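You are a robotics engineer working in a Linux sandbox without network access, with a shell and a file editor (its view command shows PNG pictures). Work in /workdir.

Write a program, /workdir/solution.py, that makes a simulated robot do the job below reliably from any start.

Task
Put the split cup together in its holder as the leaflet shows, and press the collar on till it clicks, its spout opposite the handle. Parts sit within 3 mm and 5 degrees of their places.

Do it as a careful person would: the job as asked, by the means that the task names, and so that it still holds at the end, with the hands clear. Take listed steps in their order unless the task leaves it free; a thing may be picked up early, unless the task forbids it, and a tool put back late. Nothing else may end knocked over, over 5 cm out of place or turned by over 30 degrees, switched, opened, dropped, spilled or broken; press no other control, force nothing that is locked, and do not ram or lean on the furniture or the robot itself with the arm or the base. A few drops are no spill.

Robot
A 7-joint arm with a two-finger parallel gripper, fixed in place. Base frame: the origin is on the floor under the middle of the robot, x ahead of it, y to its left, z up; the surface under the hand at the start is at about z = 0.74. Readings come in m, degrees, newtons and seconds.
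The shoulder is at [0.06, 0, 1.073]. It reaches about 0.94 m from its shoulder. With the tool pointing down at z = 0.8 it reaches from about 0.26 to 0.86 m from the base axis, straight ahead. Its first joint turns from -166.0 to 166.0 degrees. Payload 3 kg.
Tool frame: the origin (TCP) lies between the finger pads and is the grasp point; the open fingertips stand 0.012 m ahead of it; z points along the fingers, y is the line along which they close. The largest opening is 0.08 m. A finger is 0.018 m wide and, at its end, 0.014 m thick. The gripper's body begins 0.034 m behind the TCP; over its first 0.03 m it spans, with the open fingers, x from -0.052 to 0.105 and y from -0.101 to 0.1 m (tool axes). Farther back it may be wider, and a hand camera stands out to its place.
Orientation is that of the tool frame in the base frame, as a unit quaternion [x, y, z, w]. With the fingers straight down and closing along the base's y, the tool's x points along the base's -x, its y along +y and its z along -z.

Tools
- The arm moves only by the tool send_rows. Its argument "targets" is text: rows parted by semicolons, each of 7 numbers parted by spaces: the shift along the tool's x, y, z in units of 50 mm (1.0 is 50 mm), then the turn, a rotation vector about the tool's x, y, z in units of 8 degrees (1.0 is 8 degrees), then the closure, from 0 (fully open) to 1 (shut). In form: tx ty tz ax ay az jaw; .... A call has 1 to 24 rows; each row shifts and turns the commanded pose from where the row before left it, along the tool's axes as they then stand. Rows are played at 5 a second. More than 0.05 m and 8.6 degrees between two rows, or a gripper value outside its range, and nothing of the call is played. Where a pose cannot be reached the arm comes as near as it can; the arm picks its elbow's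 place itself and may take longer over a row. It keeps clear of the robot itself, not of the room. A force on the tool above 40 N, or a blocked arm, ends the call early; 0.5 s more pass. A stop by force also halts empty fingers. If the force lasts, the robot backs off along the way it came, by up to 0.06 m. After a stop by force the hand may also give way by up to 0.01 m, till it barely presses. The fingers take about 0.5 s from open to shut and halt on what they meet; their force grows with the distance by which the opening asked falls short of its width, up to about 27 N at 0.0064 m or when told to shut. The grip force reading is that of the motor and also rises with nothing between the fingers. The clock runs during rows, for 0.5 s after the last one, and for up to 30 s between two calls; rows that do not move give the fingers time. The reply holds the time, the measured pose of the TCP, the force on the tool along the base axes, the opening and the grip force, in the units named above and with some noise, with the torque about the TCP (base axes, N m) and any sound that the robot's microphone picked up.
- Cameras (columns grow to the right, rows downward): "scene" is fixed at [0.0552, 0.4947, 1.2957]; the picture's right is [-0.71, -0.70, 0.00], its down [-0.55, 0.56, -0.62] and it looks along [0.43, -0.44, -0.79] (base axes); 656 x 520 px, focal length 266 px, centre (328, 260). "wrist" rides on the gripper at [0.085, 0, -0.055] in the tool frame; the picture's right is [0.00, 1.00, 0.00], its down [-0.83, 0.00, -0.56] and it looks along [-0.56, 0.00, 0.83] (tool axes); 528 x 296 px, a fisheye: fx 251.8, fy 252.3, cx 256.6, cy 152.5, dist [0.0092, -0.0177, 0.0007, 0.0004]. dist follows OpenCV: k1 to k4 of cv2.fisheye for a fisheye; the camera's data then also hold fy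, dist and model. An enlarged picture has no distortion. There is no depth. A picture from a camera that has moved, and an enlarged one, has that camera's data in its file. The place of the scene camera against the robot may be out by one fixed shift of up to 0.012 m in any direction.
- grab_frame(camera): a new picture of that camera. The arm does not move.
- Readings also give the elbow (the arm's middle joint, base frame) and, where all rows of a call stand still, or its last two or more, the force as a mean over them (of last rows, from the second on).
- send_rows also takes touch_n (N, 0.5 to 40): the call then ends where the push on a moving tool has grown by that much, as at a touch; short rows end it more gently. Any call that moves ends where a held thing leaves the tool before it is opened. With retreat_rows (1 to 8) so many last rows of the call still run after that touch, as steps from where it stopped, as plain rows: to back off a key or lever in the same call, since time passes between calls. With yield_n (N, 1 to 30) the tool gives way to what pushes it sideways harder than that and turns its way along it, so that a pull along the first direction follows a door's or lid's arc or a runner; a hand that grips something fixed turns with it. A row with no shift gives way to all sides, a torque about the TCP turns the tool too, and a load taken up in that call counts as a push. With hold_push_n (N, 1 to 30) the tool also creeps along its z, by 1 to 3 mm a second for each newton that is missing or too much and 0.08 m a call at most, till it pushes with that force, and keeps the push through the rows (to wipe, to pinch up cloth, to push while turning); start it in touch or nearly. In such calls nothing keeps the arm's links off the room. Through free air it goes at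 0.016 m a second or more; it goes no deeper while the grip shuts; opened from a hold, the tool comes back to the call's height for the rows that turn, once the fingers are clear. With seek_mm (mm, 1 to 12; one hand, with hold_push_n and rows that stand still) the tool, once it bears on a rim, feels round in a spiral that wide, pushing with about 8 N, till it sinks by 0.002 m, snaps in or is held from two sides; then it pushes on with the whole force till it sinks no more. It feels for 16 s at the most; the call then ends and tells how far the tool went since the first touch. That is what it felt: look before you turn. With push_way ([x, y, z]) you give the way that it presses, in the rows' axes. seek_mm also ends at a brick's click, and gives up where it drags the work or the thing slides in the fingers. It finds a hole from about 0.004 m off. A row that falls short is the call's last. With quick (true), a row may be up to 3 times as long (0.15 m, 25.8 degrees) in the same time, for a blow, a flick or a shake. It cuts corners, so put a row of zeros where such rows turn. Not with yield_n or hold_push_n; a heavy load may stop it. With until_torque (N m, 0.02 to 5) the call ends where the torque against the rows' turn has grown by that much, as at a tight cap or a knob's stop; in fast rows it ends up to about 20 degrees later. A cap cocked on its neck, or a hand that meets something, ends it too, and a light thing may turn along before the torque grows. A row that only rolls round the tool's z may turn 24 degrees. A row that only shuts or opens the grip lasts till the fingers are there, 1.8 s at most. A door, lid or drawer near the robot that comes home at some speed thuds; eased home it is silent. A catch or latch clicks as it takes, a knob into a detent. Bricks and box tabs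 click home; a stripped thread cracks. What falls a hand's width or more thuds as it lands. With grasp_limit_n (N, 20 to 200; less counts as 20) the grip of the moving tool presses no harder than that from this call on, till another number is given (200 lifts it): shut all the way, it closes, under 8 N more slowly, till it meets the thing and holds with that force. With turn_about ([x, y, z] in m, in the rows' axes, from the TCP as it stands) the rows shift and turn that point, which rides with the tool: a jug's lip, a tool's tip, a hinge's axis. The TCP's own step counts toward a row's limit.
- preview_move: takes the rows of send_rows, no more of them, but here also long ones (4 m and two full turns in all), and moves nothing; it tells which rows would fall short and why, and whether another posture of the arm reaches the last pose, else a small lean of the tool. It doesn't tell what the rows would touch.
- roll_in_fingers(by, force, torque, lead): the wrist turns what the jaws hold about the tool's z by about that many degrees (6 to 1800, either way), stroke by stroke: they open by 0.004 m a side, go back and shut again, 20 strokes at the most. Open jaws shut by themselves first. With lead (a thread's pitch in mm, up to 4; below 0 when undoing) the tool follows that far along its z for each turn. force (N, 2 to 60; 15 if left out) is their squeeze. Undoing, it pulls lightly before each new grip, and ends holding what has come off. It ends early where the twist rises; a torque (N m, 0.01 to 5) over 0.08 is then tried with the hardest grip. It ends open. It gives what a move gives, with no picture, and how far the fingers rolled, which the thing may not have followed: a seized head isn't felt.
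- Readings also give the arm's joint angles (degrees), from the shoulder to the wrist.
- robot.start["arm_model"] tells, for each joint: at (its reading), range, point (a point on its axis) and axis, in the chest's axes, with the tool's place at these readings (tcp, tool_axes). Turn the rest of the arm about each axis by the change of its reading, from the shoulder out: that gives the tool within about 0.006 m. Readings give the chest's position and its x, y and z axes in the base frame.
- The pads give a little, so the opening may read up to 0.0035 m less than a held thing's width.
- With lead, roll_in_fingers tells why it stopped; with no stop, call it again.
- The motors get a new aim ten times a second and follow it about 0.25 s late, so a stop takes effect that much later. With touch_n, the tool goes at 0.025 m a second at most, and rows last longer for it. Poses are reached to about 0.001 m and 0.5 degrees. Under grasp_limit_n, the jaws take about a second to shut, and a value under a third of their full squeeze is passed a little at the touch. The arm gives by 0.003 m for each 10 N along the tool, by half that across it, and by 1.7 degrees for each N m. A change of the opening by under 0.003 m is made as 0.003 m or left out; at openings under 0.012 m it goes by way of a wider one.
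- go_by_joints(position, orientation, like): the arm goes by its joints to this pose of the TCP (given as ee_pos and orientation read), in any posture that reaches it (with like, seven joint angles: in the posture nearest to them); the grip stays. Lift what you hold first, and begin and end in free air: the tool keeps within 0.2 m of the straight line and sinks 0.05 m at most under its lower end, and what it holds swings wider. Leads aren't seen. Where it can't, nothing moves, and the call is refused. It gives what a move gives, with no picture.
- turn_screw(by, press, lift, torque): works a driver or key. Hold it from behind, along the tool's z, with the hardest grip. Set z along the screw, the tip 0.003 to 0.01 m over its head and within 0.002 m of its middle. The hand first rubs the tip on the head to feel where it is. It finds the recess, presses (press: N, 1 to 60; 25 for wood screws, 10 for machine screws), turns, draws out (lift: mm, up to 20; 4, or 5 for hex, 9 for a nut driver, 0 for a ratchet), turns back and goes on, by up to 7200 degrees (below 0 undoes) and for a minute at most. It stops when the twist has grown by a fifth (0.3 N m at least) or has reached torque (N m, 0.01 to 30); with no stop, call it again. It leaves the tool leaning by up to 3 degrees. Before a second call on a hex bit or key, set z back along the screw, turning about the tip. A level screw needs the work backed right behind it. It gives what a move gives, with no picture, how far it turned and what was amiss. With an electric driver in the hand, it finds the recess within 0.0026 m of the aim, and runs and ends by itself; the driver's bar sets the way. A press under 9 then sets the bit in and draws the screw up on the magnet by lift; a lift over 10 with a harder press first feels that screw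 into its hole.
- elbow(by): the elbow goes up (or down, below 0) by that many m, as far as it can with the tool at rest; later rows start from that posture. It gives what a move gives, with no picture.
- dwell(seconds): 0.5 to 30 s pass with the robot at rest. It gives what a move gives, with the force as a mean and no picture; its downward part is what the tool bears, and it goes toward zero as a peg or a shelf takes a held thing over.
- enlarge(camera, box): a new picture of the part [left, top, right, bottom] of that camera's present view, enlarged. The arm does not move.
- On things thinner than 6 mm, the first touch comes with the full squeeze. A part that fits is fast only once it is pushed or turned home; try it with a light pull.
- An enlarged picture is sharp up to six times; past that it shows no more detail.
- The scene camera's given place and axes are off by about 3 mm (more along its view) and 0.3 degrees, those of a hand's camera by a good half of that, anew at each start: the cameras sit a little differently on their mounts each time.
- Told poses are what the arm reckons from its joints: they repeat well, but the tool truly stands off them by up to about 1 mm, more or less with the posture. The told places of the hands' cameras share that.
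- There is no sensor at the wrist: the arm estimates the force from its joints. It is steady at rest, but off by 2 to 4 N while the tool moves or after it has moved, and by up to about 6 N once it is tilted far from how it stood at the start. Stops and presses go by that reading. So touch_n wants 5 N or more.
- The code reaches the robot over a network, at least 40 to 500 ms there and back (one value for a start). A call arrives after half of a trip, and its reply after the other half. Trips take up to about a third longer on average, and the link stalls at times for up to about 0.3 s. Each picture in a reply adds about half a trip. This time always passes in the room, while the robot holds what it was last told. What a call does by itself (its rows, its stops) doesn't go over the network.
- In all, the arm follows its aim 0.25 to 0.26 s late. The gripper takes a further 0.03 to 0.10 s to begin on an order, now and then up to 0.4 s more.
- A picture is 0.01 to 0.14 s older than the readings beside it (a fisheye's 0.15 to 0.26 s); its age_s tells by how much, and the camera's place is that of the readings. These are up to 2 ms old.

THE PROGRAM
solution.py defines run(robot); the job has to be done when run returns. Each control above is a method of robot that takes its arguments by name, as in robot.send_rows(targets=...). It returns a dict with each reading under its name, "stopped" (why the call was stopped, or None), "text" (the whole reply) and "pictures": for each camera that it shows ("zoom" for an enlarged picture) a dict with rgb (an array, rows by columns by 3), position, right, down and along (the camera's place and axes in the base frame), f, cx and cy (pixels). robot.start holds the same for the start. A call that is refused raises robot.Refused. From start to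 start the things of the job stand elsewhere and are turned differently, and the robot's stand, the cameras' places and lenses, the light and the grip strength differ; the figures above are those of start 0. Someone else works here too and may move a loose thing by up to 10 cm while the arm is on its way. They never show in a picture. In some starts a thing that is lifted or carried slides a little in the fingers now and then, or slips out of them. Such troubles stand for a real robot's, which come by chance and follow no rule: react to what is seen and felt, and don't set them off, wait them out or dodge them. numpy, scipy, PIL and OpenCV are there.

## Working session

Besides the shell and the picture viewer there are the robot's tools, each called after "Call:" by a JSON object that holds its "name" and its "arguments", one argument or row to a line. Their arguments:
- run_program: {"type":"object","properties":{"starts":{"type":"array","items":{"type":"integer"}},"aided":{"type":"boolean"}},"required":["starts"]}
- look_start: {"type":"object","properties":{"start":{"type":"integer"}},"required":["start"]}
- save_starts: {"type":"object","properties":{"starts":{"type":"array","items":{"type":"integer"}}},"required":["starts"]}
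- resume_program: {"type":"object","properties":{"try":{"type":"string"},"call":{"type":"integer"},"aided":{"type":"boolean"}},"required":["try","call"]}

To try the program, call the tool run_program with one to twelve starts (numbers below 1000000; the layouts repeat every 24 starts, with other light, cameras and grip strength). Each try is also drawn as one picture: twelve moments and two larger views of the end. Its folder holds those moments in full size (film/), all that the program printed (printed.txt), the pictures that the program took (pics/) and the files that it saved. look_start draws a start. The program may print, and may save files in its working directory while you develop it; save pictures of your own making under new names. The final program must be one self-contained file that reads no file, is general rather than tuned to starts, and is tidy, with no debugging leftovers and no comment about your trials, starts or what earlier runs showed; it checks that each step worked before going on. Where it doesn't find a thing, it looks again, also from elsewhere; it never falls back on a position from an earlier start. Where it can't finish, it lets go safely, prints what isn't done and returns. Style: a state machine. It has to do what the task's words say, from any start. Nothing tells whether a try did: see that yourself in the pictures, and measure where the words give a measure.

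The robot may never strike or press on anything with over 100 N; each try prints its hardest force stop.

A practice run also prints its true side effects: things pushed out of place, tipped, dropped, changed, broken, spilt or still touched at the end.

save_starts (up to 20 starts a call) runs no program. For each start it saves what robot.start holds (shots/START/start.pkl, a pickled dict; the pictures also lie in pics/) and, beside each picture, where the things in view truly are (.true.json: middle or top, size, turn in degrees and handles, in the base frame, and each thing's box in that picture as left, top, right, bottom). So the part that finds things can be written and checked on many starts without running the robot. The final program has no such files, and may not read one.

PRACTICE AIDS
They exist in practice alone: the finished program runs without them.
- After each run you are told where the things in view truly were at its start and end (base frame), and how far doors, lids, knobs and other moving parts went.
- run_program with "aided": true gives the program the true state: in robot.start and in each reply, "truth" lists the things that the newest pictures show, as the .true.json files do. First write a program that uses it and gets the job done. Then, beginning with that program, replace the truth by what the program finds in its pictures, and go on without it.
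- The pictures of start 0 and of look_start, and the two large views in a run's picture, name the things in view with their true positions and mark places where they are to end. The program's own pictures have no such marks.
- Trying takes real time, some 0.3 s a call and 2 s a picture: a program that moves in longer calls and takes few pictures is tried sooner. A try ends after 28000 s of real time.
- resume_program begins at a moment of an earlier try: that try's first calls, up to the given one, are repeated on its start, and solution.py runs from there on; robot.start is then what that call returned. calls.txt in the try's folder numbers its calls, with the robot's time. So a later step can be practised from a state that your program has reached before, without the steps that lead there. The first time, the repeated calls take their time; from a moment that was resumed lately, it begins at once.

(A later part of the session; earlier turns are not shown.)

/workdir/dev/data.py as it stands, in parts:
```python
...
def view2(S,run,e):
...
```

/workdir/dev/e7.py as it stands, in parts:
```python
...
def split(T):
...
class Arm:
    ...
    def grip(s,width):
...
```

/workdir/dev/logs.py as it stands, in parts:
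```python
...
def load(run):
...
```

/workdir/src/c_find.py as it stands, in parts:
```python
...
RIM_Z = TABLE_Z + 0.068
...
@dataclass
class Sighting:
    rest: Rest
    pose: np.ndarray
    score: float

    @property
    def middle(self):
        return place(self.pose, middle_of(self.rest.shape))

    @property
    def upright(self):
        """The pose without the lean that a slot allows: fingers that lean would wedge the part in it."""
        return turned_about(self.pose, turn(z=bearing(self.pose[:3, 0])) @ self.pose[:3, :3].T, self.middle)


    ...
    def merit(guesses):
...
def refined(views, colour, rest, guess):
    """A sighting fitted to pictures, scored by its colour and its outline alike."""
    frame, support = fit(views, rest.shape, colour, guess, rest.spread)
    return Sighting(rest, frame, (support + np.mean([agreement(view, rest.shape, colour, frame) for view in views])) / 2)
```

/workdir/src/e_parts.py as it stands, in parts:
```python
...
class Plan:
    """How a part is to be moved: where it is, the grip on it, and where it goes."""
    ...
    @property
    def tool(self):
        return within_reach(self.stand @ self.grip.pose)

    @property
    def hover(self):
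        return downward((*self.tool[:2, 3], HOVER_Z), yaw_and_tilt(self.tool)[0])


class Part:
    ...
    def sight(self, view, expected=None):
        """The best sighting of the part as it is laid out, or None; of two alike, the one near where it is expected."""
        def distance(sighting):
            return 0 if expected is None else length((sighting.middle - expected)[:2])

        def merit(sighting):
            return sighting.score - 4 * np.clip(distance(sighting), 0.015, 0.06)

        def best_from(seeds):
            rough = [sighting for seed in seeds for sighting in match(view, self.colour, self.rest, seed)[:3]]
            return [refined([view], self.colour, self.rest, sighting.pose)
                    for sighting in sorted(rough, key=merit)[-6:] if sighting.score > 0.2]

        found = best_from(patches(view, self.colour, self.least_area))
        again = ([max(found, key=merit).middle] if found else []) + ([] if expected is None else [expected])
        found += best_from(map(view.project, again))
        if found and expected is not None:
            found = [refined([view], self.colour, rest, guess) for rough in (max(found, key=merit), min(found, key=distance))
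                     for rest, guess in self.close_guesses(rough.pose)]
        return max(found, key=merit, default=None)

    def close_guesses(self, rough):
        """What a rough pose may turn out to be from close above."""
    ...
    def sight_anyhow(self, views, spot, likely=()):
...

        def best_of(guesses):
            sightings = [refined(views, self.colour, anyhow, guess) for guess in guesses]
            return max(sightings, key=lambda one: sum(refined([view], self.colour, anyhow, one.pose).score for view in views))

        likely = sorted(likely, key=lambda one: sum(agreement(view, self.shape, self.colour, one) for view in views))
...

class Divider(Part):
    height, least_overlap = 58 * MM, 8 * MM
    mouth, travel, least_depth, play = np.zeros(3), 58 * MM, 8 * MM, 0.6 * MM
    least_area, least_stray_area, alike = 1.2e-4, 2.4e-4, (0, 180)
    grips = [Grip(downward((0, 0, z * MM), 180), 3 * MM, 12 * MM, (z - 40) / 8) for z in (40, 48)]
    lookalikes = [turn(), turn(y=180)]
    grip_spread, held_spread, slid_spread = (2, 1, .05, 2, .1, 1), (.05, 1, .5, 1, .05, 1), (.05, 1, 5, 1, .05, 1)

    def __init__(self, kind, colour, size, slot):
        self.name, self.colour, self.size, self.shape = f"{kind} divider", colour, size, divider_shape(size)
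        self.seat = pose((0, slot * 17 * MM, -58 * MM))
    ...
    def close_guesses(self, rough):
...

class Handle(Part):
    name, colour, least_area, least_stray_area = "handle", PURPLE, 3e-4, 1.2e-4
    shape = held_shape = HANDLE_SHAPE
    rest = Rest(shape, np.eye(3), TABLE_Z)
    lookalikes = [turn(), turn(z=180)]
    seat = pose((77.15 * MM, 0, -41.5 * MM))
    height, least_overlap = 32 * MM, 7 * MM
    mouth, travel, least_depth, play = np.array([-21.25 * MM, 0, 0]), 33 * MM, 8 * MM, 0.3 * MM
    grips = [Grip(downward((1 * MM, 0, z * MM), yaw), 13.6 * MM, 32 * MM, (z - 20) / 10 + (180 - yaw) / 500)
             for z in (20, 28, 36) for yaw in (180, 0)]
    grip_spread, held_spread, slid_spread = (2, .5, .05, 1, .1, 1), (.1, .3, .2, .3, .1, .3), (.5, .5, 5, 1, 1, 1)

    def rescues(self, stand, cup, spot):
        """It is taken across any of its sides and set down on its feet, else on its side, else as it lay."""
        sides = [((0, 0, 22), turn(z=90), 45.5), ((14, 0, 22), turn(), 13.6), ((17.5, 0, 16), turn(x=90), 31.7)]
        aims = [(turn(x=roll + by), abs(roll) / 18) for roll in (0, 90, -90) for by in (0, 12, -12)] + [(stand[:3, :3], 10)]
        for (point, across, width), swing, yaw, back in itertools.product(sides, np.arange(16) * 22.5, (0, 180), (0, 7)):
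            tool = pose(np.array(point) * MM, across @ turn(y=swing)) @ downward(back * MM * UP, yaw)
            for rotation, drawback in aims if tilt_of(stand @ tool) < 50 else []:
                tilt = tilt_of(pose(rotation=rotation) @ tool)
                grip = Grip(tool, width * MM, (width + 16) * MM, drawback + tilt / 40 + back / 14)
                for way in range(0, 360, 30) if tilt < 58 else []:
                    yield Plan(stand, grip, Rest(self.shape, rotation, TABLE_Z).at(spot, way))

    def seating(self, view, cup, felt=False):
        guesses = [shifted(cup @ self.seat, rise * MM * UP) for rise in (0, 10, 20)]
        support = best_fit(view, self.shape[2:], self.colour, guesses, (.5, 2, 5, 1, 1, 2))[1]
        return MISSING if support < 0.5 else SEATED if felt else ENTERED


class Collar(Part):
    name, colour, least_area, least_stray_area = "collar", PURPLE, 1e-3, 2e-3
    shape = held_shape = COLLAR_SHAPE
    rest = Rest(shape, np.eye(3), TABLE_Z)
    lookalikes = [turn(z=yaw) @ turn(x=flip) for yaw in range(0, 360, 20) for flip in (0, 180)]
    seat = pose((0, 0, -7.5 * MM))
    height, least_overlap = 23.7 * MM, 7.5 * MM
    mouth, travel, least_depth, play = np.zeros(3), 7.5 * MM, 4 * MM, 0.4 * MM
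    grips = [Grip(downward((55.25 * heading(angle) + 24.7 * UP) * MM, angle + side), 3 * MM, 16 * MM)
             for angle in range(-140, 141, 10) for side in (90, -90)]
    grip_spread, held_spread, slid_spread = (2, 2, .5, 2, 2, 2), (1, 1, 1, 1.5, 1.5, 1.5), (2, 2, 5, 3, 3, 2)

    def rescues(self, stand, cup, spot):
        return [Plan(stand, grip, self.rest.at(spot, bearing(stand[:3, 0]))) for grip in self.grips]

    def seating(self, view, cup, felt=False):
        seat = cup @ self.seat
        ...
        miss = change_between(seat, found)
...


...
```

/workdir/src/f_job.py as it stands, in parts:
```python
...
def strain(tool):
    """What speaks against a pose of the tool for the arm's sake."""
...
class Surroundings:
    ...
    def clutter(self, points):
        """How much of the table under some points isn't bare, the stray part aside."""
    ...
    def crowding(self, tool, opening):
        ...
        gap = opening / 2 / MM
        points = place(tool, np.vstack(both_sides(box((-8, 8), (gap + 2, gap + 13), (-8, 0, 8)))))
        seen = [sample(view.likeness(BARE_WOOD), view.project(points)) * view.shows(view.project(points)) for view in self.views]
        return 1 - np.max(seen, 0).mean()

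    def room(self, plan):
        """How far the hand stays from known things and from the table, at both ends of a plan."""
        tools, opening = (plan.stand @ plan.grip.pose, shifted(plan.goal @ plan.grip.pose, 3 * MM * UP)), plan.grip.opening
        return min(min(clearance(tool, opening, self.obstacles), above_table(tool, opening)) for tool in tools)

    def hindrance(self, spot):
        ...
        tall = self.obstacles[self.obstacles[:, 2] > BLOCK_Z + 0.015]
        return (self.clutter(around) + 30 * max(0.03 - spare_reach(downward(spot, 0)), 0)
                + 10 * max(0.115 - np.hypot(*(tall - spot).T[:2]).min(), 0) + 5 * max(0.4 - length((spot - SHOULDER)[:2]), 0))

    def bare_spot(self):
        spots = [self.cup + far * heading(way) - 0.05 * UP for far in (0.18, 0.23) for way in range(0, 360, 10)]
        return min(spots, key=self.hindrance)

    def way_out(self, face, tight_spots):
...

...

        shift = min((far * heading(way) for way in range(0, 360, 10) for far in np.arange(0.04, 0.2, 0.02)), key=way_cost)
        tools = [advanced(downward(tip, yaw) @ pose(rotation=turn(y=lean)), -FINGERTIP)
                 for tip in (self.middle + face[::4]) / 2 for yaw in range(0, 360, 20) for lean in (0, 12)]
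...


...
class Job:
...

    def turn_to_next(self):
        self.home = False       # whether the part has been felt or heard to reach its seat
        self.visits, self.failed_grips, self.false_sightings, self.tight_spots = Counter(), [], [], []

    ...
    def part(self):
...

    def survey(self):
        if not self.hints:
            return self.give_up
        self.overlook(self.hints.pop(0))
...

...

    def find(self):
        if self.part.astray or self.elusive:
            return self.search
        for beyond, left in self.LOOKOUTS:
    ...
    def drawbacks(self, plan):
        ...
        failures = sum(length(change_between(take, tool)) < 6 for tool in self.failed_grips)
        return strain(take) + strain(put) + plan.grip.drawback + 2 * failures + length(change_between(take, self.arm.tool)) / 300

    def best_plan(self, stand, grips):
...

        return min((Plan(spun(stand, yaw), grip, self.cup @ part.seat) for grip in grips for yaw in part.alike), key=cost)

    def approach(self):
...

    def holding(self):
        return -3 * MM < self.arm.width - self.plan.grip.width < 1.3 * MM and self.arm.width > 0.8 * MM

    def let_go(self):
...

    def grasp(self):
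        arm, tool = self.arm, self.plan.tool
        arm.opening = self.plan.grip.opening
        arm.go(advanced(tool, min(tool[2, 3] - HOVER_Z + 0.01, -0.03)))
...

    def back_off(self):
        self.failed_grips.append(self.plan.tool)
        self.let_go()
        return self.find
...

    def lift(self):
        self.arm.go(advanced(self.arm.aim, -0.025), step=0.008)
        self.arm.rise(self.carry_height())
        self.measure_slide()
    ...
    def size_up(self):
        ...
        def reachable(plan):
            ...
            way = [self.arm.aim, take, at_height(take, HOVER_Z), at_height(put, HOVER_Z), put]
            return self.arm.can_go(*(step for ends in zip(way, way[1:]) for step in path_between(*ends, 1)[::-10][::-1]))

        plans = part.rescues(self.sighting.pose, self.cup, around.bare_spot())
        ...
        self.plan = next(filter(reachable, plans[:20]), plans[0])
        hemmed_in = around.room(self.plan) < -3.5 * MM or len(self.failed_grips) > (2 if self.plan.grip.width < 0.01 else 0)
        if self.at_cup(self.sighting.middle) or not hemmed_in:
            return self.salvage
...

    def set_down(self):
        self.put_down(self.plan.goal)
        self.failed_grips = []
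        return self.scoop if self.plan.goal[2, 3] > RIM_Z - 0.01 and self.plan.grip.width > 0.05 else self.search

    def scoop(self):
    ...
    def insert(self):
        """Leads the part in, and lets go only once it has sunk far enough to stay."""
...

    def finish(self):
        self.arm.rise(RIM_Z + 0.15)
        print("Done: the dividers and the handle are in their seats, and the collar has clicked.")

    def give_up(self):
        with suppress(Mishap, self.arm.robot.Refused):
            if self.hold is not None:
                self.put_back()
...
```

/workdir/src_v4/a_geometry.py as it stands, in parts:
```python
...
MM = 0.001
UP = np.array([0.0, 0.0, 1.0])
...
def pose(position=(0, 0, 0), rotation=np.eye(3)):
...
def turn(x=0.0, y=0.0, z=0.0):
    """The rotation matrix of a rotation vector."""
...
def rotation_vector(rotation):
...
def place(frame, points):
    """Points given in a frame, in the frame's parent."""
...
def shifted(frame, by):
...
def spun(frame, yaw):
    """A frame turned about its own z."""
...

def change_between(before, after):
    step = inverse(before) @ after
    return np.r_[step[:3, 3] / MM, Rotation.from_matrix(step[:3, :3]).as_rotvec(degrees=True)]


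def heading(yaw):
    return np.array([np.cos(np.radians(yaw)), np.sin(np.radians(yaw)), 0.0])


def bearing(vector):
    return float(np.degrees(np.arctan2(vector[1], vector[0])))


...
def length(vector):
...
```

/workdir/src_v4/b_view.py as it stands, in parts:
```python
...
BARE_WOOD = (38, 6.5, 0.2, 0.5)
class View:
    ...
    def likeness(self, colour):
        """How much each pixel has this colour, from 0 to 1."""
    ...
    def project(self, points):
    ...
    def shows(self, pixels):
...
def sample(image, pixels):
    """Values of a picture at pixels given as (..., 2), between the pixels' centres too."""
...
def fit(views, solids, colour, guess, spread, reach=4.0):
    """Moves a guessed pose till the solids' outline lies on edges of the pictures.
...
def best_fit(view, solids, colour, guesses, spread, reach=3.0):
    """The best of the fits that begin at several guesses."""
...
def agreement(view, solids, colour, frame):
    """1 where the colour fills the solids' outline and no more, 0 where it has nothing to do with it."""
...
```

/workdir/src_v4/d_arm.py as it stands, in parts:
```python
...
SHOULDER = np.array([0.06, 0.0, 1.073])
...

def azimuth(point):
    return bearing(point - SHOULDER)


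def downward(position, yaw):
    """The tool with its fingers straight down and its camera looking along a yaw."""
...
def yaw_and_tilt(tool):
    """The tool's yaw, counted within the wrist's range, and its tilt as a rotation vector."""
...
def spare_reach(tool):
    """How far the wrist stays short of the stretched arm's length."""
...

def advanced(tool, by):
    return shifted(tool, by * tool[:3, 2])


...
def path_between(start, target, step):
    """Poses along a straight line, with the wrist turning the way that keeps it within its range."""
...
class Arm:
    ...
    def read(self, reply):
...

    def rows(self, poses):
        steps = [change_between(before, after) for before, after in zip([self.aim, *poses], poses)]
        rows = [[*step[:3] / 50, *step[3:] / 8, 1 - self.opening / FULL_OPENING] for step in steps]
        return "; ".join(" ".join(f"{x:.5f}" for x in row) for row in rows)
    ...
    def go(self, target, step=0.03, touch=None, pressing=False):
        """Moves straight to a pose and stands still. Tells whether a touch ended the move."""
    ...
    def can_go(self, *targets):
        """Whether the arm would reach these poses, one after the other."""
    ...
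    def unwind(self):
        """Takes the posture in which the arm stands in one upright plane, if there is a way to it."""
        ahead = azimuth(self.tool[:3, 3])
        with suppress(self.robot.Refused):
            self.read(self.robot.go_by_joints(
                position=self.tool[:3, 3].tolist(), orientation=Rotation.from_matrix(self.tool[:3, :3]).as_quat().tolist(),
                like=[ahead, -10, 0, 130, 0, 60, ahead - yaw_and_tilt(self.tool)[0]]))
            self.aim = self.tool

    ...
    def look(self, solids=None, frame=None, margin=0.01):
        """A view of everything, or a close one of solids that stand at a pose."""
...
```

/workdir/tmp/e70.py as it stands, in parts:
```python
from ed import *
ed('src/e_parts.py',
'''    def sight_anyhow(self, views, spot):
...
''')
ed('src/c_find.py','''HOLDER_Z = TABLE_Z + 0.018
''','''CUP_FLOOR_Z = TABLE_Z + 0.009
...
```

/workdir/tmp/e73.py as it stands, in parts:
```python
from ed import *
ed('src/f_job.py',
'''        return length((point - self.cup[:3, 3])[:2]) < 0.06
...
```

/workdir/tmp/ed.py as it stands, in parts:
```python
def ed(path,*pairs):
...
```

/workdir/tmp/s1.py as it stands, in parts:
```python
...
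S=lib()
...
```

```bash
cd /workdir; cat > tmp/e74.py <<'EOF'
from ed import *
ed('src/a_geometry.py',
'''    return np.r_[step[:3, 3] / MM, Rotation.from_matrix(step[:3, :3]).as_rotvec(degrees=True)]
''','''    return np.r_[step[:3, 3] / MM, rotation_vector(step[:3, :3])]
''',
'''def change_between(before, after):
''','''def change_between(before, after):
    """The shift (mm) and turn that take one frame to another, along and about the first one's axes."""
''',
'''def heading(yaw):
''','''def heading(yaw):
    """The level unit vector of a yaw."""
''',
'''def bearing(vector):
''','''def bearing(vector):
    """The yaw of a vector."""
''')
ed('src/c_find.py',
'''    return Sighting(rest, frame, (support + np.mean([agreement(view, rest.shape, colour, frame) for view in views])) / 2)
''','''    filling = np.mean([agreement(view, rest.shape, colour, frame) for view in views])
    return Sighting(rest, frame, (support + filling) / 2)
''',
'''class Sighting:
    rest: Rest
''','''class Sighting:
    """A pose in which a part was seen, and how well the pictures bear it out, from 0 to 1."""
    rest: Rest
''')
ed('src/d_arm.py',
'''        ahead = azimuth(self.tool[:3, 3])
        with suppress(self.robot.Refused):
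            self.read(self.robot.go_by_joints(
                position=self.tool[:3, 3].tolist(), orientation=Rotation.from_matrix(self.tool[:3, :3]).as_quat().tolist(),
                like=[ahead, -10, 0, 130, 0, 60, ahead - yaw_and_tilt(self.tool)[0]]))
''','''        position, orientation = self.tool[:3, 3], Rotation.from_matrix(self.tool[:3, :3]).as_quat()
        ahead = azimuth(position)
        plane = [ahead, -10, 0, 130, 0, 60, ahead - yaw_and_tilt(self.tool)[0]]
        with suppress(self.robot.Refused):
            self.read(self.robot.go_by_joints(position=position.tolist(), orientation=orientation.tolist(), like=plane))
''',
'''def azimuth(point):
''','''def azimuth(point):
    """The yaw at which a point lies from the shoulder."""
''',
'''def advanced(tool, by):
''','''def advanced(tool, by):
    """The tool moved along its fingers."""
''',
'''    def rows(self, poses):
''','''    def rows(self, poses):
        """The text of the rows that lead from the last aim through these poses."""
''')
ed('src/e_parts.py',
'''            found = [refined([view], self.colour, rest, guess) for rough in (max(found, key=merit), min(found, key=distance))
                     for rest, guess in self.close_guesses(rough.pose)]
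''','''            best, nearest = max(found, key=merit), min(found, key=distance)
            guesses = self.close_guesses(best.pose) + self.close_guesses(nearest.pose)
            found = [refined([view], self.colour, rest, guess) for rest, guess in guesses]
''',
'''        def best_of(guesses):
            sightings = [refined(views, self.colour, anyhow, guess) for guess in guesses]
            return max(sightings, key=lambda one: sum(refined([view], self.colour, anyhow, one.pose).score for view in views))
''','''        def merit(sighting):
            return sum(refined([view], self.colour, anyhow, sighting.pose).score for view in views)

        def best_of(guesses):
            return max((refined(views, self.colour, anyhow, guess) for guess in guesses), key=merit)
''',
'''        aims = [(turn(x=roll + by), abs(roll) / 18) for roll in (0, 90, -90) for by in (0, 12, -12)] + [(stand[:3, :3], 10)]
        for (point, across, width), swing, yaw, back in itertools.product(sides, np.arange(16) * 22.5, (0, 180), (0, 7)):
''','''        swings = np.arange(0, 360, 22.5)
        aims = [(turn(x=roll + by), abs(roll) / 18) for roll in (0, 90, -90) for by in (0, 12, -12)]
        aims.append((stand[:3, :3], 10))
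        for (point, across, width), swing, yaw, back in itertools.product(sides, swings, (0, 180), (0, 7)):
''',
'''class Divider(Part):
''','''class Divider(Part):
    """A plate that stands in the slotted block, and slides down one of the cup's five slots."""
''',
'''class Handle(Part):
''','''class Handle(Part):
    """Its key slides down the slot on the outside of the cup."""
''',
'''class Collar(Part):
''','''class Collar(Part):
    """It goes over the rim with its tab over the handle's slot, which puts its spout opposite the handle."""
''',
'''    def tool(self):
        return within_reach''','''    def tool(self):
        """Where the part is taken."""
        return within_reach''',
'''    def hover(self):
''','''    def hover(self):
        """From where the part gets a last close look."""
''')
ed('src/f_job.py',
'''        seen = [sample(view.likeness(BARE_WOOD), view.project(points)) * view.shows(view.project(points)) for view in self.views]
''','''        sights = [(view, view.project(points)) for view in self.views]
        seen = [sample(view.likeness(BARE_WOOD), pixels) * view.shows(pixels) for view, pixels in sights]
''',
'''        tools, opening = (plan.stand @ plan.grip.pose, shifted(plan.goal @ plan.grip.pose, 3 * MM * UP)), plan.grip.opening
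''','''        tools = plan.stand @ plan.grip.pose, shifted(plan.goal @ plan.grip.pose, 3 * MM * UP)
        opening = plan.grip.opening
''',
'''        return (self.clutter(around) + 30 * max(0.03 - spare_reach(downward(spot, 0)), 0)
                + 10 * max(0.115 - np.hypot(*(tall - spot).T[:2]).min(), 0) + 5 * max(0.4 - length((spot - SHOULDER)[:2]), 0))
''','''        too_far = max(0.03 - spare_reach(downward(spot, 0)), 0)
        too_near = max(0.4 - length((spot - SHOULDER)[:2]), 0)
        too_tight = max(0.115 - np.hypot(*(tall - spot).T[:2]).min(), 0)
        return self.clutter(around) + 30 * too_far + 5 * too_near + 10 * too_tight
''',
'''    def bare_spot(self):
''','''    def bare_spot(self):
        """A spot near the cup where a part can be set down and taken anew."""
''',
'''        shift = min((far * heading(way) for way in range(0, 360, 10) for far in np.arange(0.04, 0.2, 0.02)), key=way_cost)
''','''        shifts = [far * heading(way) for way in range(0, 360, 10) for far in np.arange(0.04, 0.2, 0.02)]
        shift = min(shifts, key=way_cost)
''',
'''        return strain(take) + strain(put) + plan.grip.drawback + 2 * failures + length(change_between(take, self.arm.tool)) / 300
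''','''        way = length(change_between(take, self.arm.tool))
        return strain(take) + strain(put) + plan.grip.drawback + 2 * failures + way / 300
''',
'''        return min((Plan(spun(stand, yaw), grip, self.cup @ part.seat) for grip in grips for yaw in part.alike), key=cost)
''','''        plans = [Plan(spun(stand, yaw), grip, self.cup @ part.seat) for grip in grips for yaw in part.alike]
        return min(plans, key=cost)
''',
'''            return self.arm.can_go(*(step for ends in zip(way, way[1:]) for step in path_between(*ends, 1)[::-10][::-1]))
''','''            legs = [path_between(start, end, 1) for start, end in zip(way, way[1:])]
            return self.arm.can_go(*(step for leg in legs for step in reversed(leg[::-10])))
''',
'''        hemmed_in = around.room(self.plan) < -3.5 * MM or len(self.failed_grips) > (2 if self.plan.grip.width < 0.01 else 0)
''','''        by_its_faces = self.plan.grip.width < 0.01
        hemmed_in = around.room(self.plan) < -3.5 * MM or len(self.failed_grips) > (2 if by_its_faces else 0)
''',
'''    def turn_to_next(self):
''','''    def turn_to_next(self):
        """Forgets what concerned the last part."""
''',
'''    def survey(self):
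''','''    def survey(self):
        """Looks for the cup from above the next likely place."""
''',
'''    def find(self):
''','''    def find(self):
        """Looks for the part from high above, from one place after another."""
''',
'''    def holding(self):
''','''    def holding(self):
        """Whether the fingers stand as far apart as the part is wide."""
''',
'''    def grasp(self):
''','''    def grasp(self):
        """Lowers the open fingers around the part, unless they touch something on the way."""
''',
'''    def back_off(self):
''','''    def back_off(self):
        """Leaves a grip that didn't work, so that another is tried."""
''',
'''    def lift(self):
''','''    def lift(self):
        """Lifts the part, and checks that it has come along and hasn't slid too far."""
''',
'''    def set_down(self):
''','''    def set_down(self):
        """Lays a stray part where the plan has it go."""
''',
'''        return self.scoop if self.plan.goal[2, 3] > RIM_Z - 0.01 and self.plan.grip.width > 0.05 else self.search
''','''        flat_on_cup = self.plan.goal[2, 3] > RIM_Z - 0.01 and self.plan.grip.width > 0.05
        return self.scoop if flat_on_cup else self.search
''',
'''    def finish(self):
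''','''    def finish(self):
        """Takes the hand clear of the finished cup."""
''',
'''    def give_up(self):
''','''    def give_up(self):
        """Sets down what is held, takes the hand clear and tells what is left."""
''')
EOF
cd tmp && python3 e74.py; cd ..; awk 'length>120 {print FILENAME":"FNR": "$0}' src/*.py; dev/build.sh; cp -r src src_v5
```

```text
1685 solution.py
```

Call:
{"name": "run_program", "arguments": {
  "starts": [157,158,159,160,161,162,163,164,165,166,167,168]
}}

```text
start 157: the program ran to its end; ended at 363 s after 202 calls; force stops 0; side effects: none; picture: runs/059_start157/film.png
truly, at the start (base frame, m): short divider middle [0.045, 0.707, 0.775], turned -35.0 degrees; medium divider middle [-0.01, 0.629, 0.775], turned -35.0 degrees; long divider middle [0.064, 0.734, 0.775], turned -35.0 degrees; medium divider middle [0.027, 0.681, 0.775], turned -35.0 degrees; short divider middle [0.009, 0.655, 0.775], turned -35.0 degrees; slide-in handle middle [0.373, 0.599, 0.756], turned 9.0 degrees; spout collar middle [0.38, 0.712, 0.752], turned -2.0 degrees; pouring strainer middle [-0.195, 0.577, 0.757], turned 0.0 degrees; slotted block middle [0.027, 0.681, 0.751], turned -35.0 degrees
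truly, at the end (base frame, m): short divider middle [0.205, 0.771, 0.779], turned 1.0 degrees; medium divider middle [0.205, 0.721, 0.779], turned 1.0 degrees; long divider middle [0.205, 0.737, 0.779], turned 1.0 degrees; medium divider middle [0.205, 0.755, 0.779], turned 1.0 degrees; short divider middle [0.205, 0.704, 0.779], turned 1.0 degrees; slide-in handle middle [0.281, 0.739, 0.782], turned 1.0 degrees; spout collar middle [0.201, 0.737, 0.812], turned 1.0 degrees; split cup body middle [0.209, 0.738, 0.777], turned 1.0 degrees; slotted block middle [0.026, 0.68, 0.751], turned -35.0 degrees; split cup leaflet middle [0.163, 0.996, 0.873], turned 5.0 degrees
Done: the dividers and the handle are in their seats, and the collar has clicked. END t363 calls 202

start 158: the program ran to its end; ended at 304 s after 195 calls; force stops 0; side effects: none; picture: runs/059_start158/film.png
truly, at the start (base frame, m): short divider middle [0.413, 0.507, 0.775], turned -35.0 degrees; medium divider middle [0.359, 0.428, 0.775], turned -35.0 degrees; long divider middle [0.431, 0.533, 0.775], turned -35.0 degrees; medium divider middle [0.395, 0.481, 0.775], turned -35.0 degrees; short divider middle [0.377, 0.454, 0.775], turned -35.0 degrees; slide-in handle middle [0.341, 0.304, 0.756], turned -21.0 degrees; spout collar middle [0.614, 0.206, 0.752], turned 178.0 degrees
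truly, at the end (base frame, m): short divider middle [0.55, 0.4, 0.779], turned 135.0 degrees; medium divider middle [0.537, 0.388, 0.779], turned 135.0 degrees; long divider middle [0.525, 0.376, 0.779], turned 135.0 degrees; medium divider middle [0.513, 0.364, 0.779], turned 135.0 degrees; short divider middle [0.501, 0.352, 0.779], turned 134.0 degrees; slide-in handle middle [0.579, 0.322, 0.782], turned -45.0 degrees; spout collar middle [0.522, 0.379, 0.812], turned -45.0 degrees; split cup body middle [0.528, 0.374, 0.777], turned -45.0 degrees; slotted block middle [0.395, 0.481, 0.751], turned -35.0 degrees; split cup leaflet middle [0.703, 0.573, 0.873], turned -50.0 degrees
Done: the dividers and the handle are in their seats, and the collar has clicked. END t304 calls 195

start 159: the program ran to its end; ended at 293 s after 196 calls; force stops 0; side effects: none; picture: runs/059_start159/film.png
truly, at the start (base frame, m): short divider middle [0.532, 0.596, 0.775], turned -8.0 degrees; medium divider middle [0.52, 0.5, 0.775], turned -8.0 degrees; long divider middle [0.536, 0.627, 0.775], turned -8.0 degrees; medium divider middle [0.528, 0.564, 0.775], turned -8.0 degrees; short divider middle [0.524, 0.532, 0.775], turned -8.0 degrees; slide-in handle middle [0.705, 0.483, 0.756], turned 159.0 degrees; spout collar middle [0.681, 0.2, 0.752], turned -39.0 degrees
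truly, at the end (base frame, m): short divider middle [0.655, 0.436, 0.779], turned 136.0 degrees; medium divider middle [0.643, 0.424, 0.779], turned 136.0 degrees; long divider middle [0.631, 0.412, 0.779], turned 136.0 degrees; medium divider middle [0.62, 0.4, 0.779], turned 136.0 degrees; short divider middle [0.608, 0.387, 0.779], turned 135.0 degrees; slide-in handle middle [0.686, 0.358, 0.782], turned -44.0 degrees; spout collar middle [0.628, 0.415, 0.812], turned -46.0 degrees; split cup body middle [0.634, 0.409, 0.777], turned -44.0 degrees; slotted block middle [0.528, 0.564, 0.751], turned -8.0 degrees; split cup leaflet middle [0.828, 0.57, 0.873], turned -43.0 degrees
Done: the dividers and the handle are in their seats, and the collar has clicked. END t293 calls 196

start 160: the program ran to its end; ended at 292 s after 197 calls; force stops 0; side effects: none; picture: runs/059_start160/film.png
truly, at the start (base frame, m): short divider middle [0.797, 0.129, 0.775], turned -96.0 degrees; medium divider middle [0.702, 0.139, 0.775], turned -96.0 degrees; long divider middle [0.829, 0.125, 0.775], turned -96.0 degrees; medium divider middle [0.765, 0.132, 0.775], turned -96.0 degrees; short divider middle [0.733, 0.135, 0.775], turned -96.0 degrees; slide-in handle middle [0.603, 0.112, 0.756], turned 52.0 degrees; spout collar middle [0.883, -0.226, 0.752], turned 66.0 degrees; pouring strainer middle [0.627, 0.345, 0.757], turned -90.0 degrees
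truly, at the end (base frame, m): short divider middle [0.822, -0.054, 0.779], turned -89.0 degrees; medium divider middle [0.804, -0.055, 0.779], turned -89.0 degrees; long divider middle [0.787, -0.055, 0.779], turned -89.0 degrees; medium divider middle [0.771, -0.056, 0.779], turned -89.0 degrees; short divider middle [0.753, -0.056, 0.779], turned -89.0 degrees; slide-in handle middle [0.789, -0.132, 0.782], turned -89.0 degrees; spout collar middle [0.787, -0.051, 0.812], turned -89.0 degrees; split cup body middle [0.787, -0.059, 0.777], turned -89.0 degrees; slotted block middle [0.765, 0.132, 0.751], turned -96.0 degrees; split cup leaflet middle [1.085, -0.062, 0.873], turned -93.0 degrees
Done: the dividers and the handle are in their seats, and the collar has clicked. END t292 calls 197

start 161: the program ran to its end; ended at 289 s after 202 calls; force stops 0; side effects: none; picture: runs/059_start161/film.png
truly, at the start (base frame, m): short divider middle [0.375, 0.523, 0.775], turned -46.0 degrees; medium divider middle [0.306, 0.456, 0.775], turned -46.0 degrees; long divider middle [0.398, 0.545, 0.775], turned -46.0 degrees; medium divider middle [0.352, 0.501, 0.775], turned -46.0 degrees; short divider middle [0.329, 0.478, 0.775], turned -46.0 degrees; slide-in handle middle [0.539, 0.519, 0.756], turned 96.0 degrees; spout collar middle [0.606, 0.3, 0.752], turned -104.0 degrees; split cup body middle [0.492, 0.408, 0.777], turned -45.0 degrees; slotted block middle [0.352, 0.501, 0.751], turned -46.0 degrees; split cup leaflet middle [0.7, 0.62, 0.873], turned -37.0 degrees
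truly, at the end (base frame, m): short divider middle [0.514, 0.436, 0.779], turned -45.0 degrees; medium divider middle [0.502, 0.423, 0.779], turned -45.0 degrees; long divider middle [0.49, 0.411, 0.779], turned -45.0 degrees; medium divider middle [0.478, 0.4, 0.779], turned -45.0 degrees; short divider middle [0.467, 0.387, 0.779], turned -45.0 degrees; slide-in handle middle [0.545, 0.358, 0.782], turned -45.0 degrees; spout collar middle [0.487, 0.415, 0.812], turned -48.0 degrees; split cup body middle [0.493, 0.409, 0.777], turned -45.0 degrees; slotted block middle [0.352, 0.501, 0.751], turned -46.0 degrees; split cup leaflet middle [0.7, 0.62, 0.873], turned -37.0 degrees
Done: the dividers and the handle are in their seats, and the collar has clicked. END t289 calls 202

start 162: the program ran to its end; ended at 298 s after 197 calls; force stops 0; side effects: none; picture: runs/059_start162/film.png
truly, at the start (base frame, m): short divider middle [0.428, 0.51, 0.775], turned -15.0 degrees; medium divider middle [0.404, 0.417, 0.775], turned -15.0 degrees; long divider middle [0.437, 0.541, 0.775], turned -15.0 degrees; medium divider middle [0.42, 0.479, 0.775], turned -15.0 degrees; short divider middle [0.412, 0.448, 0.775], turned -15.0 degrees; slide-in handle middle [0.501, 0.218, 0.756], turned 145.0 degrees; spout collar middle [0.728, 0.251, 0.752], turned -94.0 degrees; pouring strainer middle [0.199, 0.546, 0.757], turned -45.0 degrees; slotted block middle [0.42, 0.479, 0.751], turned -15.0 degrees; drip tray middle [0.323, 0.67, 0.747], turned -45.0 degrees
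truly, at the end (base frame, m): short divider middle [0.62, 0.401, 0.779], turned 135.0 degrees; medium divider middle [0.607, 0.389, 0.779], turned 135.0 degrees; long divider middle [0.595, 0.377, 0.779], turned 135.0 degrees; medium divider middle [0.583, 0.365, 0.779], turned 135.0 degrees; short divider middle [0.571, 0.353, 0.779], turned 134.0 degrees; slide-in handle middle [0.649, 0.322, 0.782], turned -45.0 degrees; spout collar middle [0.593, 0.38, 0.812], turned -46.0 degrees; split cup body middle [0.598, 0.374, 0.777], turned -45.0 degrees; slotted block middle [0.421, 0.479, 0.751], turned -15.0 degrees; split cup leaflet middle [0.807, 0.531, 0.873], turned -39.0 degrees
Done: the dividers and the handle are in their seats, and the collar has clicked. END t298 calls 197

start 163: the program ran to its end; ended at 322 s after 203 calls; force stops 0; side effects: none; picture: runs/059_start163/film.png
truly, at the start (base frame, m): short divider middle [0.435, 0.555, 0.775], turned -34.0 degrees; medium divider middle [0.382, 0.475, 0.775], turned -34.0 degrees; long divider middle [0.452, 0.582, 0.775], turned -34.0 degrees; medium divider middle [0.417, 0.529, 0.775], turned -34.0 degrees; short divider middle [0.399, 0.502, 0.775], turned -34.0 degrees; slide-in handle middle [0.528, 0.128, 0.756], turned -60.0 degrees; spout collar middle [0.672, 0.242, 0.752], turned 77.0 degrees; pouring strainer middle [0.129, 0.546, 0.757], turned -45.0 degrees
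truly, at the end (base frame, m): short divider middle [0.548, 0.401, 0.779], turned 136.0 degrees; medium divider middle [0.535, 0.389, 0.779], turned 136.0 degrees; long divider middle [0.524, 0.376, 0.779], turned 136.0 degrees; medium divider middle [0.513, 0.364, 0.779], turned 136.0 degrees; short divider middle [0.501, 0.351, 0.779], turned 136.0 degrees; slide-in handle middle [0.58, 0.324, 0.782], turned -44.0 degrees; spout collar middle [0.521, 0.379, 0.812], turned -44.0 degrees; split cup body middle [0.527, 0.374, 0.777], turned -44.0 degrees; slotted block middle [0.418, 0.529, 0.751], turned -33.0 degrees; split cup leaflet middle [0.71, 0.588, 0.873], turned -38.0 degrees
Done: the dividers and the handle are in their seats, and the collar has clicked. END t322 calls 203

start 164: the program ran to its end; ended at 298 s after 206 calls; force stops 0; side effects: none; picture: runs/059_start164/film.png
truly, at the start (base frame, m): short divider middle [-0.006, 0.709, 0.775], turned 6.0 degrees; medium divider middle [0.004, 0.613, 0.775], turned 6.0 degrees; long divider middle [-0.01, 0.741, 0.775], turned 6.0 degrees; medium divider middle [-0.003, 0.677, 0.775], turned 6.0 degrees; short divider middle [0.001, 0.645, 0.775], turned 6.0 degrees; slide-in handle middle [0.183, 0.517, 0.756], turned 23.0 degrees; spout collar middle [0.322, 0.69, 0.752], turned 166.0 degrees; pouring strainer middle [-0.245, 0.527, 0.757], turned 0.0 degrees; drip tray middle [-0.245, 0.702, 0.747], turned 0.0 degrees; slotted block middle [-0.003, 0.677, 0.751], turned 6.0 degrees; small white canvas middle [-0.465, 0.597, 0.748], turned 0.0 degrees
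truly, at the end (base frame, m): short divider middle [0.155, 0.721, 0.779], turned -180.0 degrees; medium divider middle [0.155, 0.704, 0.779], turned -179.0 degrees; long divider middle [0.155, 0.688, 0.779], turned -180.0 degrees; medium divider middle [0.155, 0.67, 0.779], turned -180.0 degrees; short divider middle [0.155, 0.654, 0.779], turned -180.0 degrees; slide-in handle middle [0.232, 0.688, 0.782], turned 0.0 degrees; spout collar middle [0.151, 0.688, 0.812], turned 1.0 degrees; split cup body middle [0.159, 0.688, 0.777], turned 0.0 degrees; slotted block middle [-0.003, 0.676, 0.751], turned 6.0 degrees; split cup leaflet middle [0.172, 0.963, 0.873], turned 14.0 degrees
Done: the dividers and the handle are in their seats, and the collar has clicked. END t298 calls 206

start 165: the program ran to its end; ended at 334 s after 212 calls; force stops 0; side effects: none; picture: runs/059_start165/film.png
truly, at the start (base frame, m): short divider middle [0.403, 0.58, 0.775], turned -43.0 degrees; medium divider middle [0.337, 0.51, 0.775], turned -43.0 degrees; long divider middle [0.425, 0.603, 0.775], turned -43.0 degrees; medium divider middle [0.381, 0.556, 0.775], turned -43.0 degrees; short divider middle [0.359, 0.533, 0.775], turned -43.0 degrees; slide-in handle middle [0.375, 0.361, 0.756], turned -123.0 degrees; spout collar middle [0.66, 0.295, 0.752], turned -150.0 degrees; split cup body middle [0.492, 0.409, 0.777], turned -45.0 degrees; slotted block middle [0.381, 0.556, 0.751], turned -43.0 degrees
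truly, at the end (base frame, m): short divider middle [0.514, 0.436, 0.779], turned -45.0 degrees; medium divider middle [0.502, 0.423, 0.779], turned -45.0 degrees; long divider middle [0.49, 0.412, 0.779], turned -45.0 degrees; medium divider middle [0.478, 0.399, 0.779], turned -45.0 degrees; short divider middle [0.466, 0.388, 0.779], turned -45.0 degrees; slide-in handle middle [0.545, 0.358, 0.782], turned -45.0 degrees; spout collar middle [0.487, 0.415, 0.812], turned -44.0 degrees; split cup body middle [0.493, 0.409, 0.777], turned -45.0 degrees; slotted block middle [0.383, 0.558, 0.751], turned -43.0 degrees; split cup leaflet middle [0.675, 0.604, 0.873], turned -53.0 degrees
Done: the dividers and the handle are in their seats, and the collar has clicked. END t334 calls 212

start 166: the program ran to its end; ended at 322 s after 189 calls; force stops 0; side effects: none; picture: runs/059_start166/film.png
truly, at the start (base frame, m): short divider middle [0.382, 0.447, 0.775], turned -21.0 degrees; medium divider middle [0.348, 0.357, 0.775], turned -21.0 degrees; long divider middle [0.394, 0.477, 0.775], turned -21.0 degrees; medium divider middle [0.371, 0.417, 0.775], turned -21.0 degrees; short divider middle [0.36, 0.387, 0.775], turned -21.0 degrees; slide-in handle middle [0.468, 0.21, 0.756], turned -5.0 degrees; spout collar middle [0.633, 0.244, 0.752], turned 60.0 degrees; slotted block middle [0.371, 0.417, 0.751], turned -21.0 degrees; split cup body middle [0.528, 0.373, 0.777], turned -45.0 degrees; pouring strainer middle [0.129, 0.546, 0.757], turned -45.0 degrees
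truly, at the end (base frame, m): short divider middle [0.549, 0.4, 0.779], turned 135.0 degrees; medium divider middle [0.537, 0.388, 0.779], turned 135.0 degrees; long divider middle [0.525, 0.376, 0.779], turned 135.0 degrees; medium divider middle [0.513, 0.364, 0.779], turned 135.0 degrees; short divider middle [0.501, 0.352, 0.779], turned 135.0 degrees; slide-in handle middle [0.58, 0.322, 0.782], turned -45.0 degrees; spout collar middle [0.522, 0.379, 0.812], turned -45.0 degrees; split cup body middle [0.528, 0.373, 0.777], turned -45.0 degrees; slotted block middle [0.371, 0.419, 0.751], turned -20.0 degrees; split cup leaflet middle [0.744, 0.549, 0.873], turned -31.0 degrees
Done: the dividers and the handle are in their seats, and the collar has clicked. END t322 calls 189

start 167: the program ran to its end; ended at 318 s after 191 calls; force stops 0; side effects: none; picture: runs/059_start167/film.png
truly, at the start (base frame, m): short divider middle [0.019, 0.709, 0.775], turned 29.0 degrees; medium divider middle [0.065, 0.624, 0.775], turned 29.0 degrees; long divider middle [0.004, 0.737, 0.775], turned 29.0 degrees; medium divider middle [0.034, 0.681, 0.775], turned 29.0 degrees; short divider middle [0.05, 0.653, 0.775], turned 29.0 degrees; slide-in handle middle [0.393, 0.503, 0.756], turned -64.0 degrees; spout collar middle [0.376, 0.697, 0.752], turned -161.0 degrees; pouring strainer middle [-0.195, 0.477, 0.757], turned 0.0 degrees; drip tray middle [-0.195, 0.652, 0.747], turned 0.0 degrees; slotted block middle [0.034, 0.681, 0.751], turned 29.0 degrees
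truly, at the end (base frame, m): short divider middle [0.205, 0.671, 0.779], turned 180.0 degrees; medium divider middle [0.204, 0.655, 0.779], turned 180.0 degrees; long divider middle [0.204, 0.638, 0.779], turned 180.0 degrees; medium divider middle [0.204, 0.621, 0.779], turned 180.0 degrees; short divider middle [0.205, 0.603, 0.779], turned 180.0 degrees; slide-in handle middle [0.281, 0.637, 0.782], turned 0.0 degrees; spout collar middle [0.2, 0.638, 0.812], turned 0.0 degrees; split cup body middle [0.209, 0.637, 0.777], turned 0.0 degrees; slotted block middle [0.034, 0.682, 0.751], turned 29.0 degrees; split cup leaflet middle [0.184, 0.934, 0.873], turned -5.0 degrees
Done: the dividers and the handle are in their seats, and the collar has clicked. END t318 calls 191

start 168: the program ran to its end; ended at 362 s after 227 calls; force stops 0; side effects: none; picture: runs/059_start168/film.png
truly, at the start (base frame, m): short divider middle [0.355, 0.499, 0.775], turned -53.0 degrees; medium divider middle [0.279, 0.44, 0.775], turned -53.0 degrees; long divider middle [0.381, 0.518, 0.775], turned -53.0 degrees; medium divider middle [0.33, 0.479, 0.775], turned -53.0 degrees; short divider middle [0.305, 0.46, 0.775], turned -53.0 degrees; slide-in handle middle [0.503, 0.244, 0.756], turned -30.0 degrees; spout collar middle [0.593, 0.287, 0.752], turned -47.0 degrees; split cup body middle [0.457, 0.373, 0.777], turned -45.0 degrees; slotted block middle [0.33, 0.479, 0.751], turned -53.0 degrees; split cup leaflet middle [0.648, 0.547, 0.873], turned -39.0 degrees
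truly, at the end (base frame, m): short divider middle [0.43, 0.353, 0.779], turned -44.0 degrees; medium divider middle [0.466, 0.389, 0.779], turned -44.0 degrees; long divider middle [0.454, 0.377, 0.779], turned -44.0 degrees; medium divider middle [0.443, 0.364, 0.779], turned -44.0 degrees; short divider middle [0.479, 0.4, 0.779], turned -44.0 degrees; slide-in handle middle [0.51, 0.323, 0.782], turned -44.0 degrees; spout collar middle [0.452, 0.379, 0.812], turned -46.0 degrees; split cup body middle [0.457, 0.374, 0.777], turned -44.0 degrees; slotted block middle [0.33, 0.479, 0.751], turned -53.0 degrees; split cup leaflet middle [0.648, 0.547, 0.873], turned -39.0 degrees
Done: the dividers and the handle are in their seats, and the collar has clicked. END t362 calls 227
```

```bash
cd /workdir; python3 dev/sum.py 059 | cut -c1-400
```

```text
157 OK t363  med:faglAI.faaglAI. | lon/pinch#22 sup 0.54 | med/lift#47 slid -14.6
158 OK t304 
159 OK t293 
160 OK t292 
161 OK t289  han:faaglAI.H. | lon/pinch#21 sup 0.48 | han/insert#150 jam [0.5, 0.7, -29.6]
162 OK t298  | han/lift#145 slid -15.8
163 OK t322  col:faaglAI.P.
164 OK t298 
165 OK t334  lon:sG.faaglAI. col:fagbfaglAI.P.
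166 OK t322 
167 OK t318 
168 OK t362  col:faglBf?aglAI.P. | han/align#148 sup 0.50 | col/lift#178 slid -8.3
```

```bash
cd /workdir; ls runs/059_start161 | head -20; sed -n '/^find collar/,$p' runs/059_start161/out.txt | sed 's/Q \[[^]]*\]//'; cat > tmp/s11.py <<'EOF'
import sys; sys.path.insert(0,'tmp')
from s1 import *
out=[]
for run in sorted(glob.glob('runs/04[8]_*')+glob.glob('runs/05[459]_*')+glob.glob('runs/04[0-3]_*')):
    try: L=load(run)
    except Exception: continue
    es=[e for e in L if e['tag'].startswith('inspect collar')][-2:]
    r=[]
    for e in es:
        seat=e['cup']@S.Collar.seat
        f,s=S.fit([view2(S,run,e)],S.COLLAR_SHAPE,S.PURPLE,seat,(1,1,2,2,2,3)); r.append((S.change_between(seat,f)[5],s))
    if len(r)==2 and min(x[1] for x in r)>.6: out.append((run[5:],round(r[0][0],1),round(r[1][0],1)))
a=np.array([o[1:] for o in out]); print(len(a),a.mean(0),a.std(0)); print([o for o in out if max(abs(o[1]),abs(o[2]))>1.3])
EOF
timeout 500 python3 tmp/s11.py 2>&1 | grep -v mismatch
```

```text
calls.txt
film
film.png
log.pkl
out.txt
pics
printed.txt
solution.py
find collar #169 t237 
   sight t0 n90 [606.0, 299.0, 751.0] -102.0 0.88
approach collar #171 t241 
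   sight t0 n90 [606.0, 300.0, 752.0] -103.0 0.91
   grip [52.0, -19.0, 25.0] 70.0 lean 0.0
grasp collar #173 t244
pinch collar #175 t251
   hold [0.3, 0.9, 0.8, -0.3, 0.1, 0.0] w 0.0034 sup 0.86 ov 11.8
lift collar #177 t252
   hold [-0.0, -0.1, 0.6, -0.1, -0.1, 0.8] w 0.0034 sup 0.98 ov 11.7
align collar #180 t255
   hold [0.3, 0.2, 0.3, -0.1, -0.5, -0.2] w 0.0031 sup 0.82 ov 11.7
insert collar #183 t258 
   mouth [0.1, -0.0, 1.8]  [-0.1, -0.1, 0.1]
   mouth [-0.1, 0.5, -6.3]  [-0.1, 0.0, 0.2]
inspect collar #189 t267 
   cup [489.9, 410.8] -45.08 mount [0.2, 1.3, -1.7]
press collar #192 t272 
   touch [-0.1, 0.7, -9.5] [-1.4, -0.4, 1.3]
   HEARD snap [-6.9, -5.1, 24.2]
inspect collar #199 t284 
   cup [489.9, 410.8] -45.08 mount [0.2, 1.3, -1.7]
finish  #201 t288 
Done: the dividers and the handle are in their seats, and the collar has clicked.
END t289 calls 202
45 [-0.08 -0.18] [0.7  0.69]
[('054_start15', np.float64(-2.5), np.float64(-2.3)), ('059_start161', np.float64(-3.1), np.float64(-3.1)), ('059_start168', np.float64(-1.2), np.float64(-1.5))]
```

```bash
cd /workdir; cat > tmp/s12.py <<'EOF'
import sys; sys.path.insert(0,'tmp')
from s1 import *
for run in ('runs/059_start161','runs/054_start15','runs/059_start168'):
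    L=load(run)
    for e in [e for e in L if e['tag'].split()[0] in('pinch','lift','align') and 'collar' in e['tag'] and e['hold'] is not None][-4:]:
        v=view2(S,run,e); T=S.pose(e['p'],e['R'])
        r=[]
        for y in(-4,-2,0,2,4):
            g=S.spun(T@e['hold'],y); f,s=S.fit([v],S.COLLAR_SHAPE,S.PURPLE,g,(1,1,1,1.5,1.5,1.5),2.5); r.append('%.1f:%.2f'%(S.change_between(T@e['hold'],f)[5],s))
        print(run[5:],e['tag'],r)
EOF
python3 tmp/s12.py; python3 dev/logs.py 4 380 "runs/059_start161:pinch collar#0,lift collar#0,align collar#0,inspect collar#0"
```

```text
059_start161 pinch collar ['-3.5:0.75', '0.9:0.87', '1.1:0.85', '1.1:0.85', '1.1:0.84']
059_start161 lift collar ['-3.7:0.83', '0.7:0.98', '0.8:0.98', '0.9:0.98', '0.9:0.98']
059_start161 align collar ['-4.1:0.92', '-4.0:0.90', '-1.0:0.81', '0.5:0.81', '2.4:0.80']
059_start161 align collar ['-4.3:0.81', '-2.4:0.78', '-0.8:0.79', '1.6:0.80', '5.0:0.80']
054_start15 pinch collar ['-3.1:0.85', '-0.3:0.88', '-0.3:0.88', '-0.2:0.89', '4.3:0.82']
054_start15 lift collar ['-4.8:0.85', '-0.1:0.94', '-0.0:0.94', '0.0:0.94', '1.7:0.89']
054_start15 align collar ['-3.5:0.90', '-3.5:0.90', '-1.2:0.85', '0.4:0.81', '2.4:0.79']
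054_start15 align collar ['-2.7:0.82', '-2.7:0.82', '-1.1:0.75', '1.1:0.73', '4.9:0.72']
059_start168 pinch collar ['-0.5:0.86', '-0.4:0.88', '-0.3:0.88', '-0.3:0.88', '4.3:0.80']
059_start168 lift collar ['-1.7:0.79', '-0.5:0.86', '-0.4:0.86', '-0.4:0.86', '3.0:0.81']
059_start168 align collar ['-3.7:0.73', '-0.0:0.83', '-0.0:0.82', '0.0:0.82', '3.1:0.77']
059_start168 align collar ['-1.0:0.69', '-0.4:0.80', '-0.3:0.80', '-0.3:0.80', '1.8:0.64']
```

View /workdir/tmp/a.png

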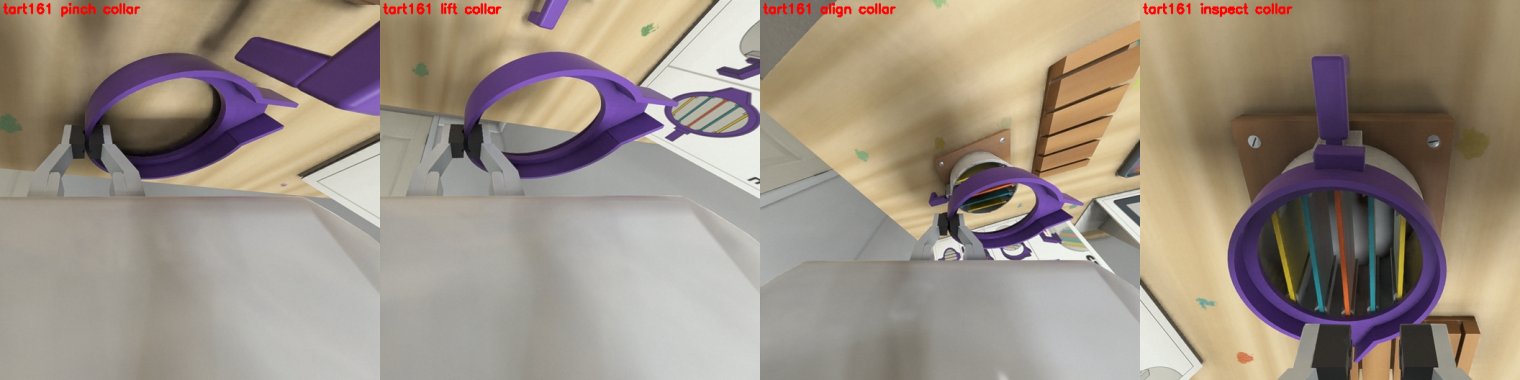

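```bash
cd /workdir; cat > tmp/s13.py <<'EOF'
import sys; sys.path.insert(0,'tmp')
from s1 import *
out=[]
for run in sorted(glob.glob('runs/04[0-8]_*')+glob.glob('runs/05[459]_*')+glob.glob('runs/03*')):
    try: L=load(run)
    except Exception: continue
    A=[i for i,e in enumerate(L) if e['tag'].startswith('align collar')]
    if len(A)<2 or A[-1]+1>=len(L) or not L[A[-1]+1]['tag'].startswith('inspect'): continue
    e,e2,e3=L[A[-2]],L[A[-1]],L[A[-1]+1]
    seat=e3['cup']@S.Collar.seat
    f,s=S.fit([view2(S,run,e3)],S.COLLAR_SHAPE,S.PURPLE,seat,(1,1,2,2,2,3))
    if s<.6: continue
    end=S.change_between(seat,f)[5]
    v=view2(S,run,e); T=S.pose(e['p'],e['R'])
    b,sb=S.best_fit(v,S.COLLAR_SHAPE,S.PURPLE,[S.spun(T@e['hold'],y) for y in(0,-3,3,-6,6)],(1,1,1,1.5,1.5,1.5),2.5)
    c=S.change_between(T@e2['hold'],b)
    out.append((run[5:],round(end,1),round(c[5],1),round(end-c[5],1),round(S.length(c[:3]),1)))
a=np.array([o[1:] for o in out]); print(len(a),a.mean(0),a.std(0))
for o in out:
    if max(abs(o[1]),abs(o[3]))>1.3 or o[4]>.6: print(*o)
EOF
timeout 560 python3 tmp/s13.py 2>&1 | grep -v mismatch
```

```text
91 [-0.05 -0.07  0.02  0.07] [0.55 0.42 0.42 0.46]
037_start137 0.5 -0.8 1.3 4.4
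054_start15 -2.5 -2.3 -0.1 0.0
059_start161 -3.1 -3.1 -0.0 0.1
```

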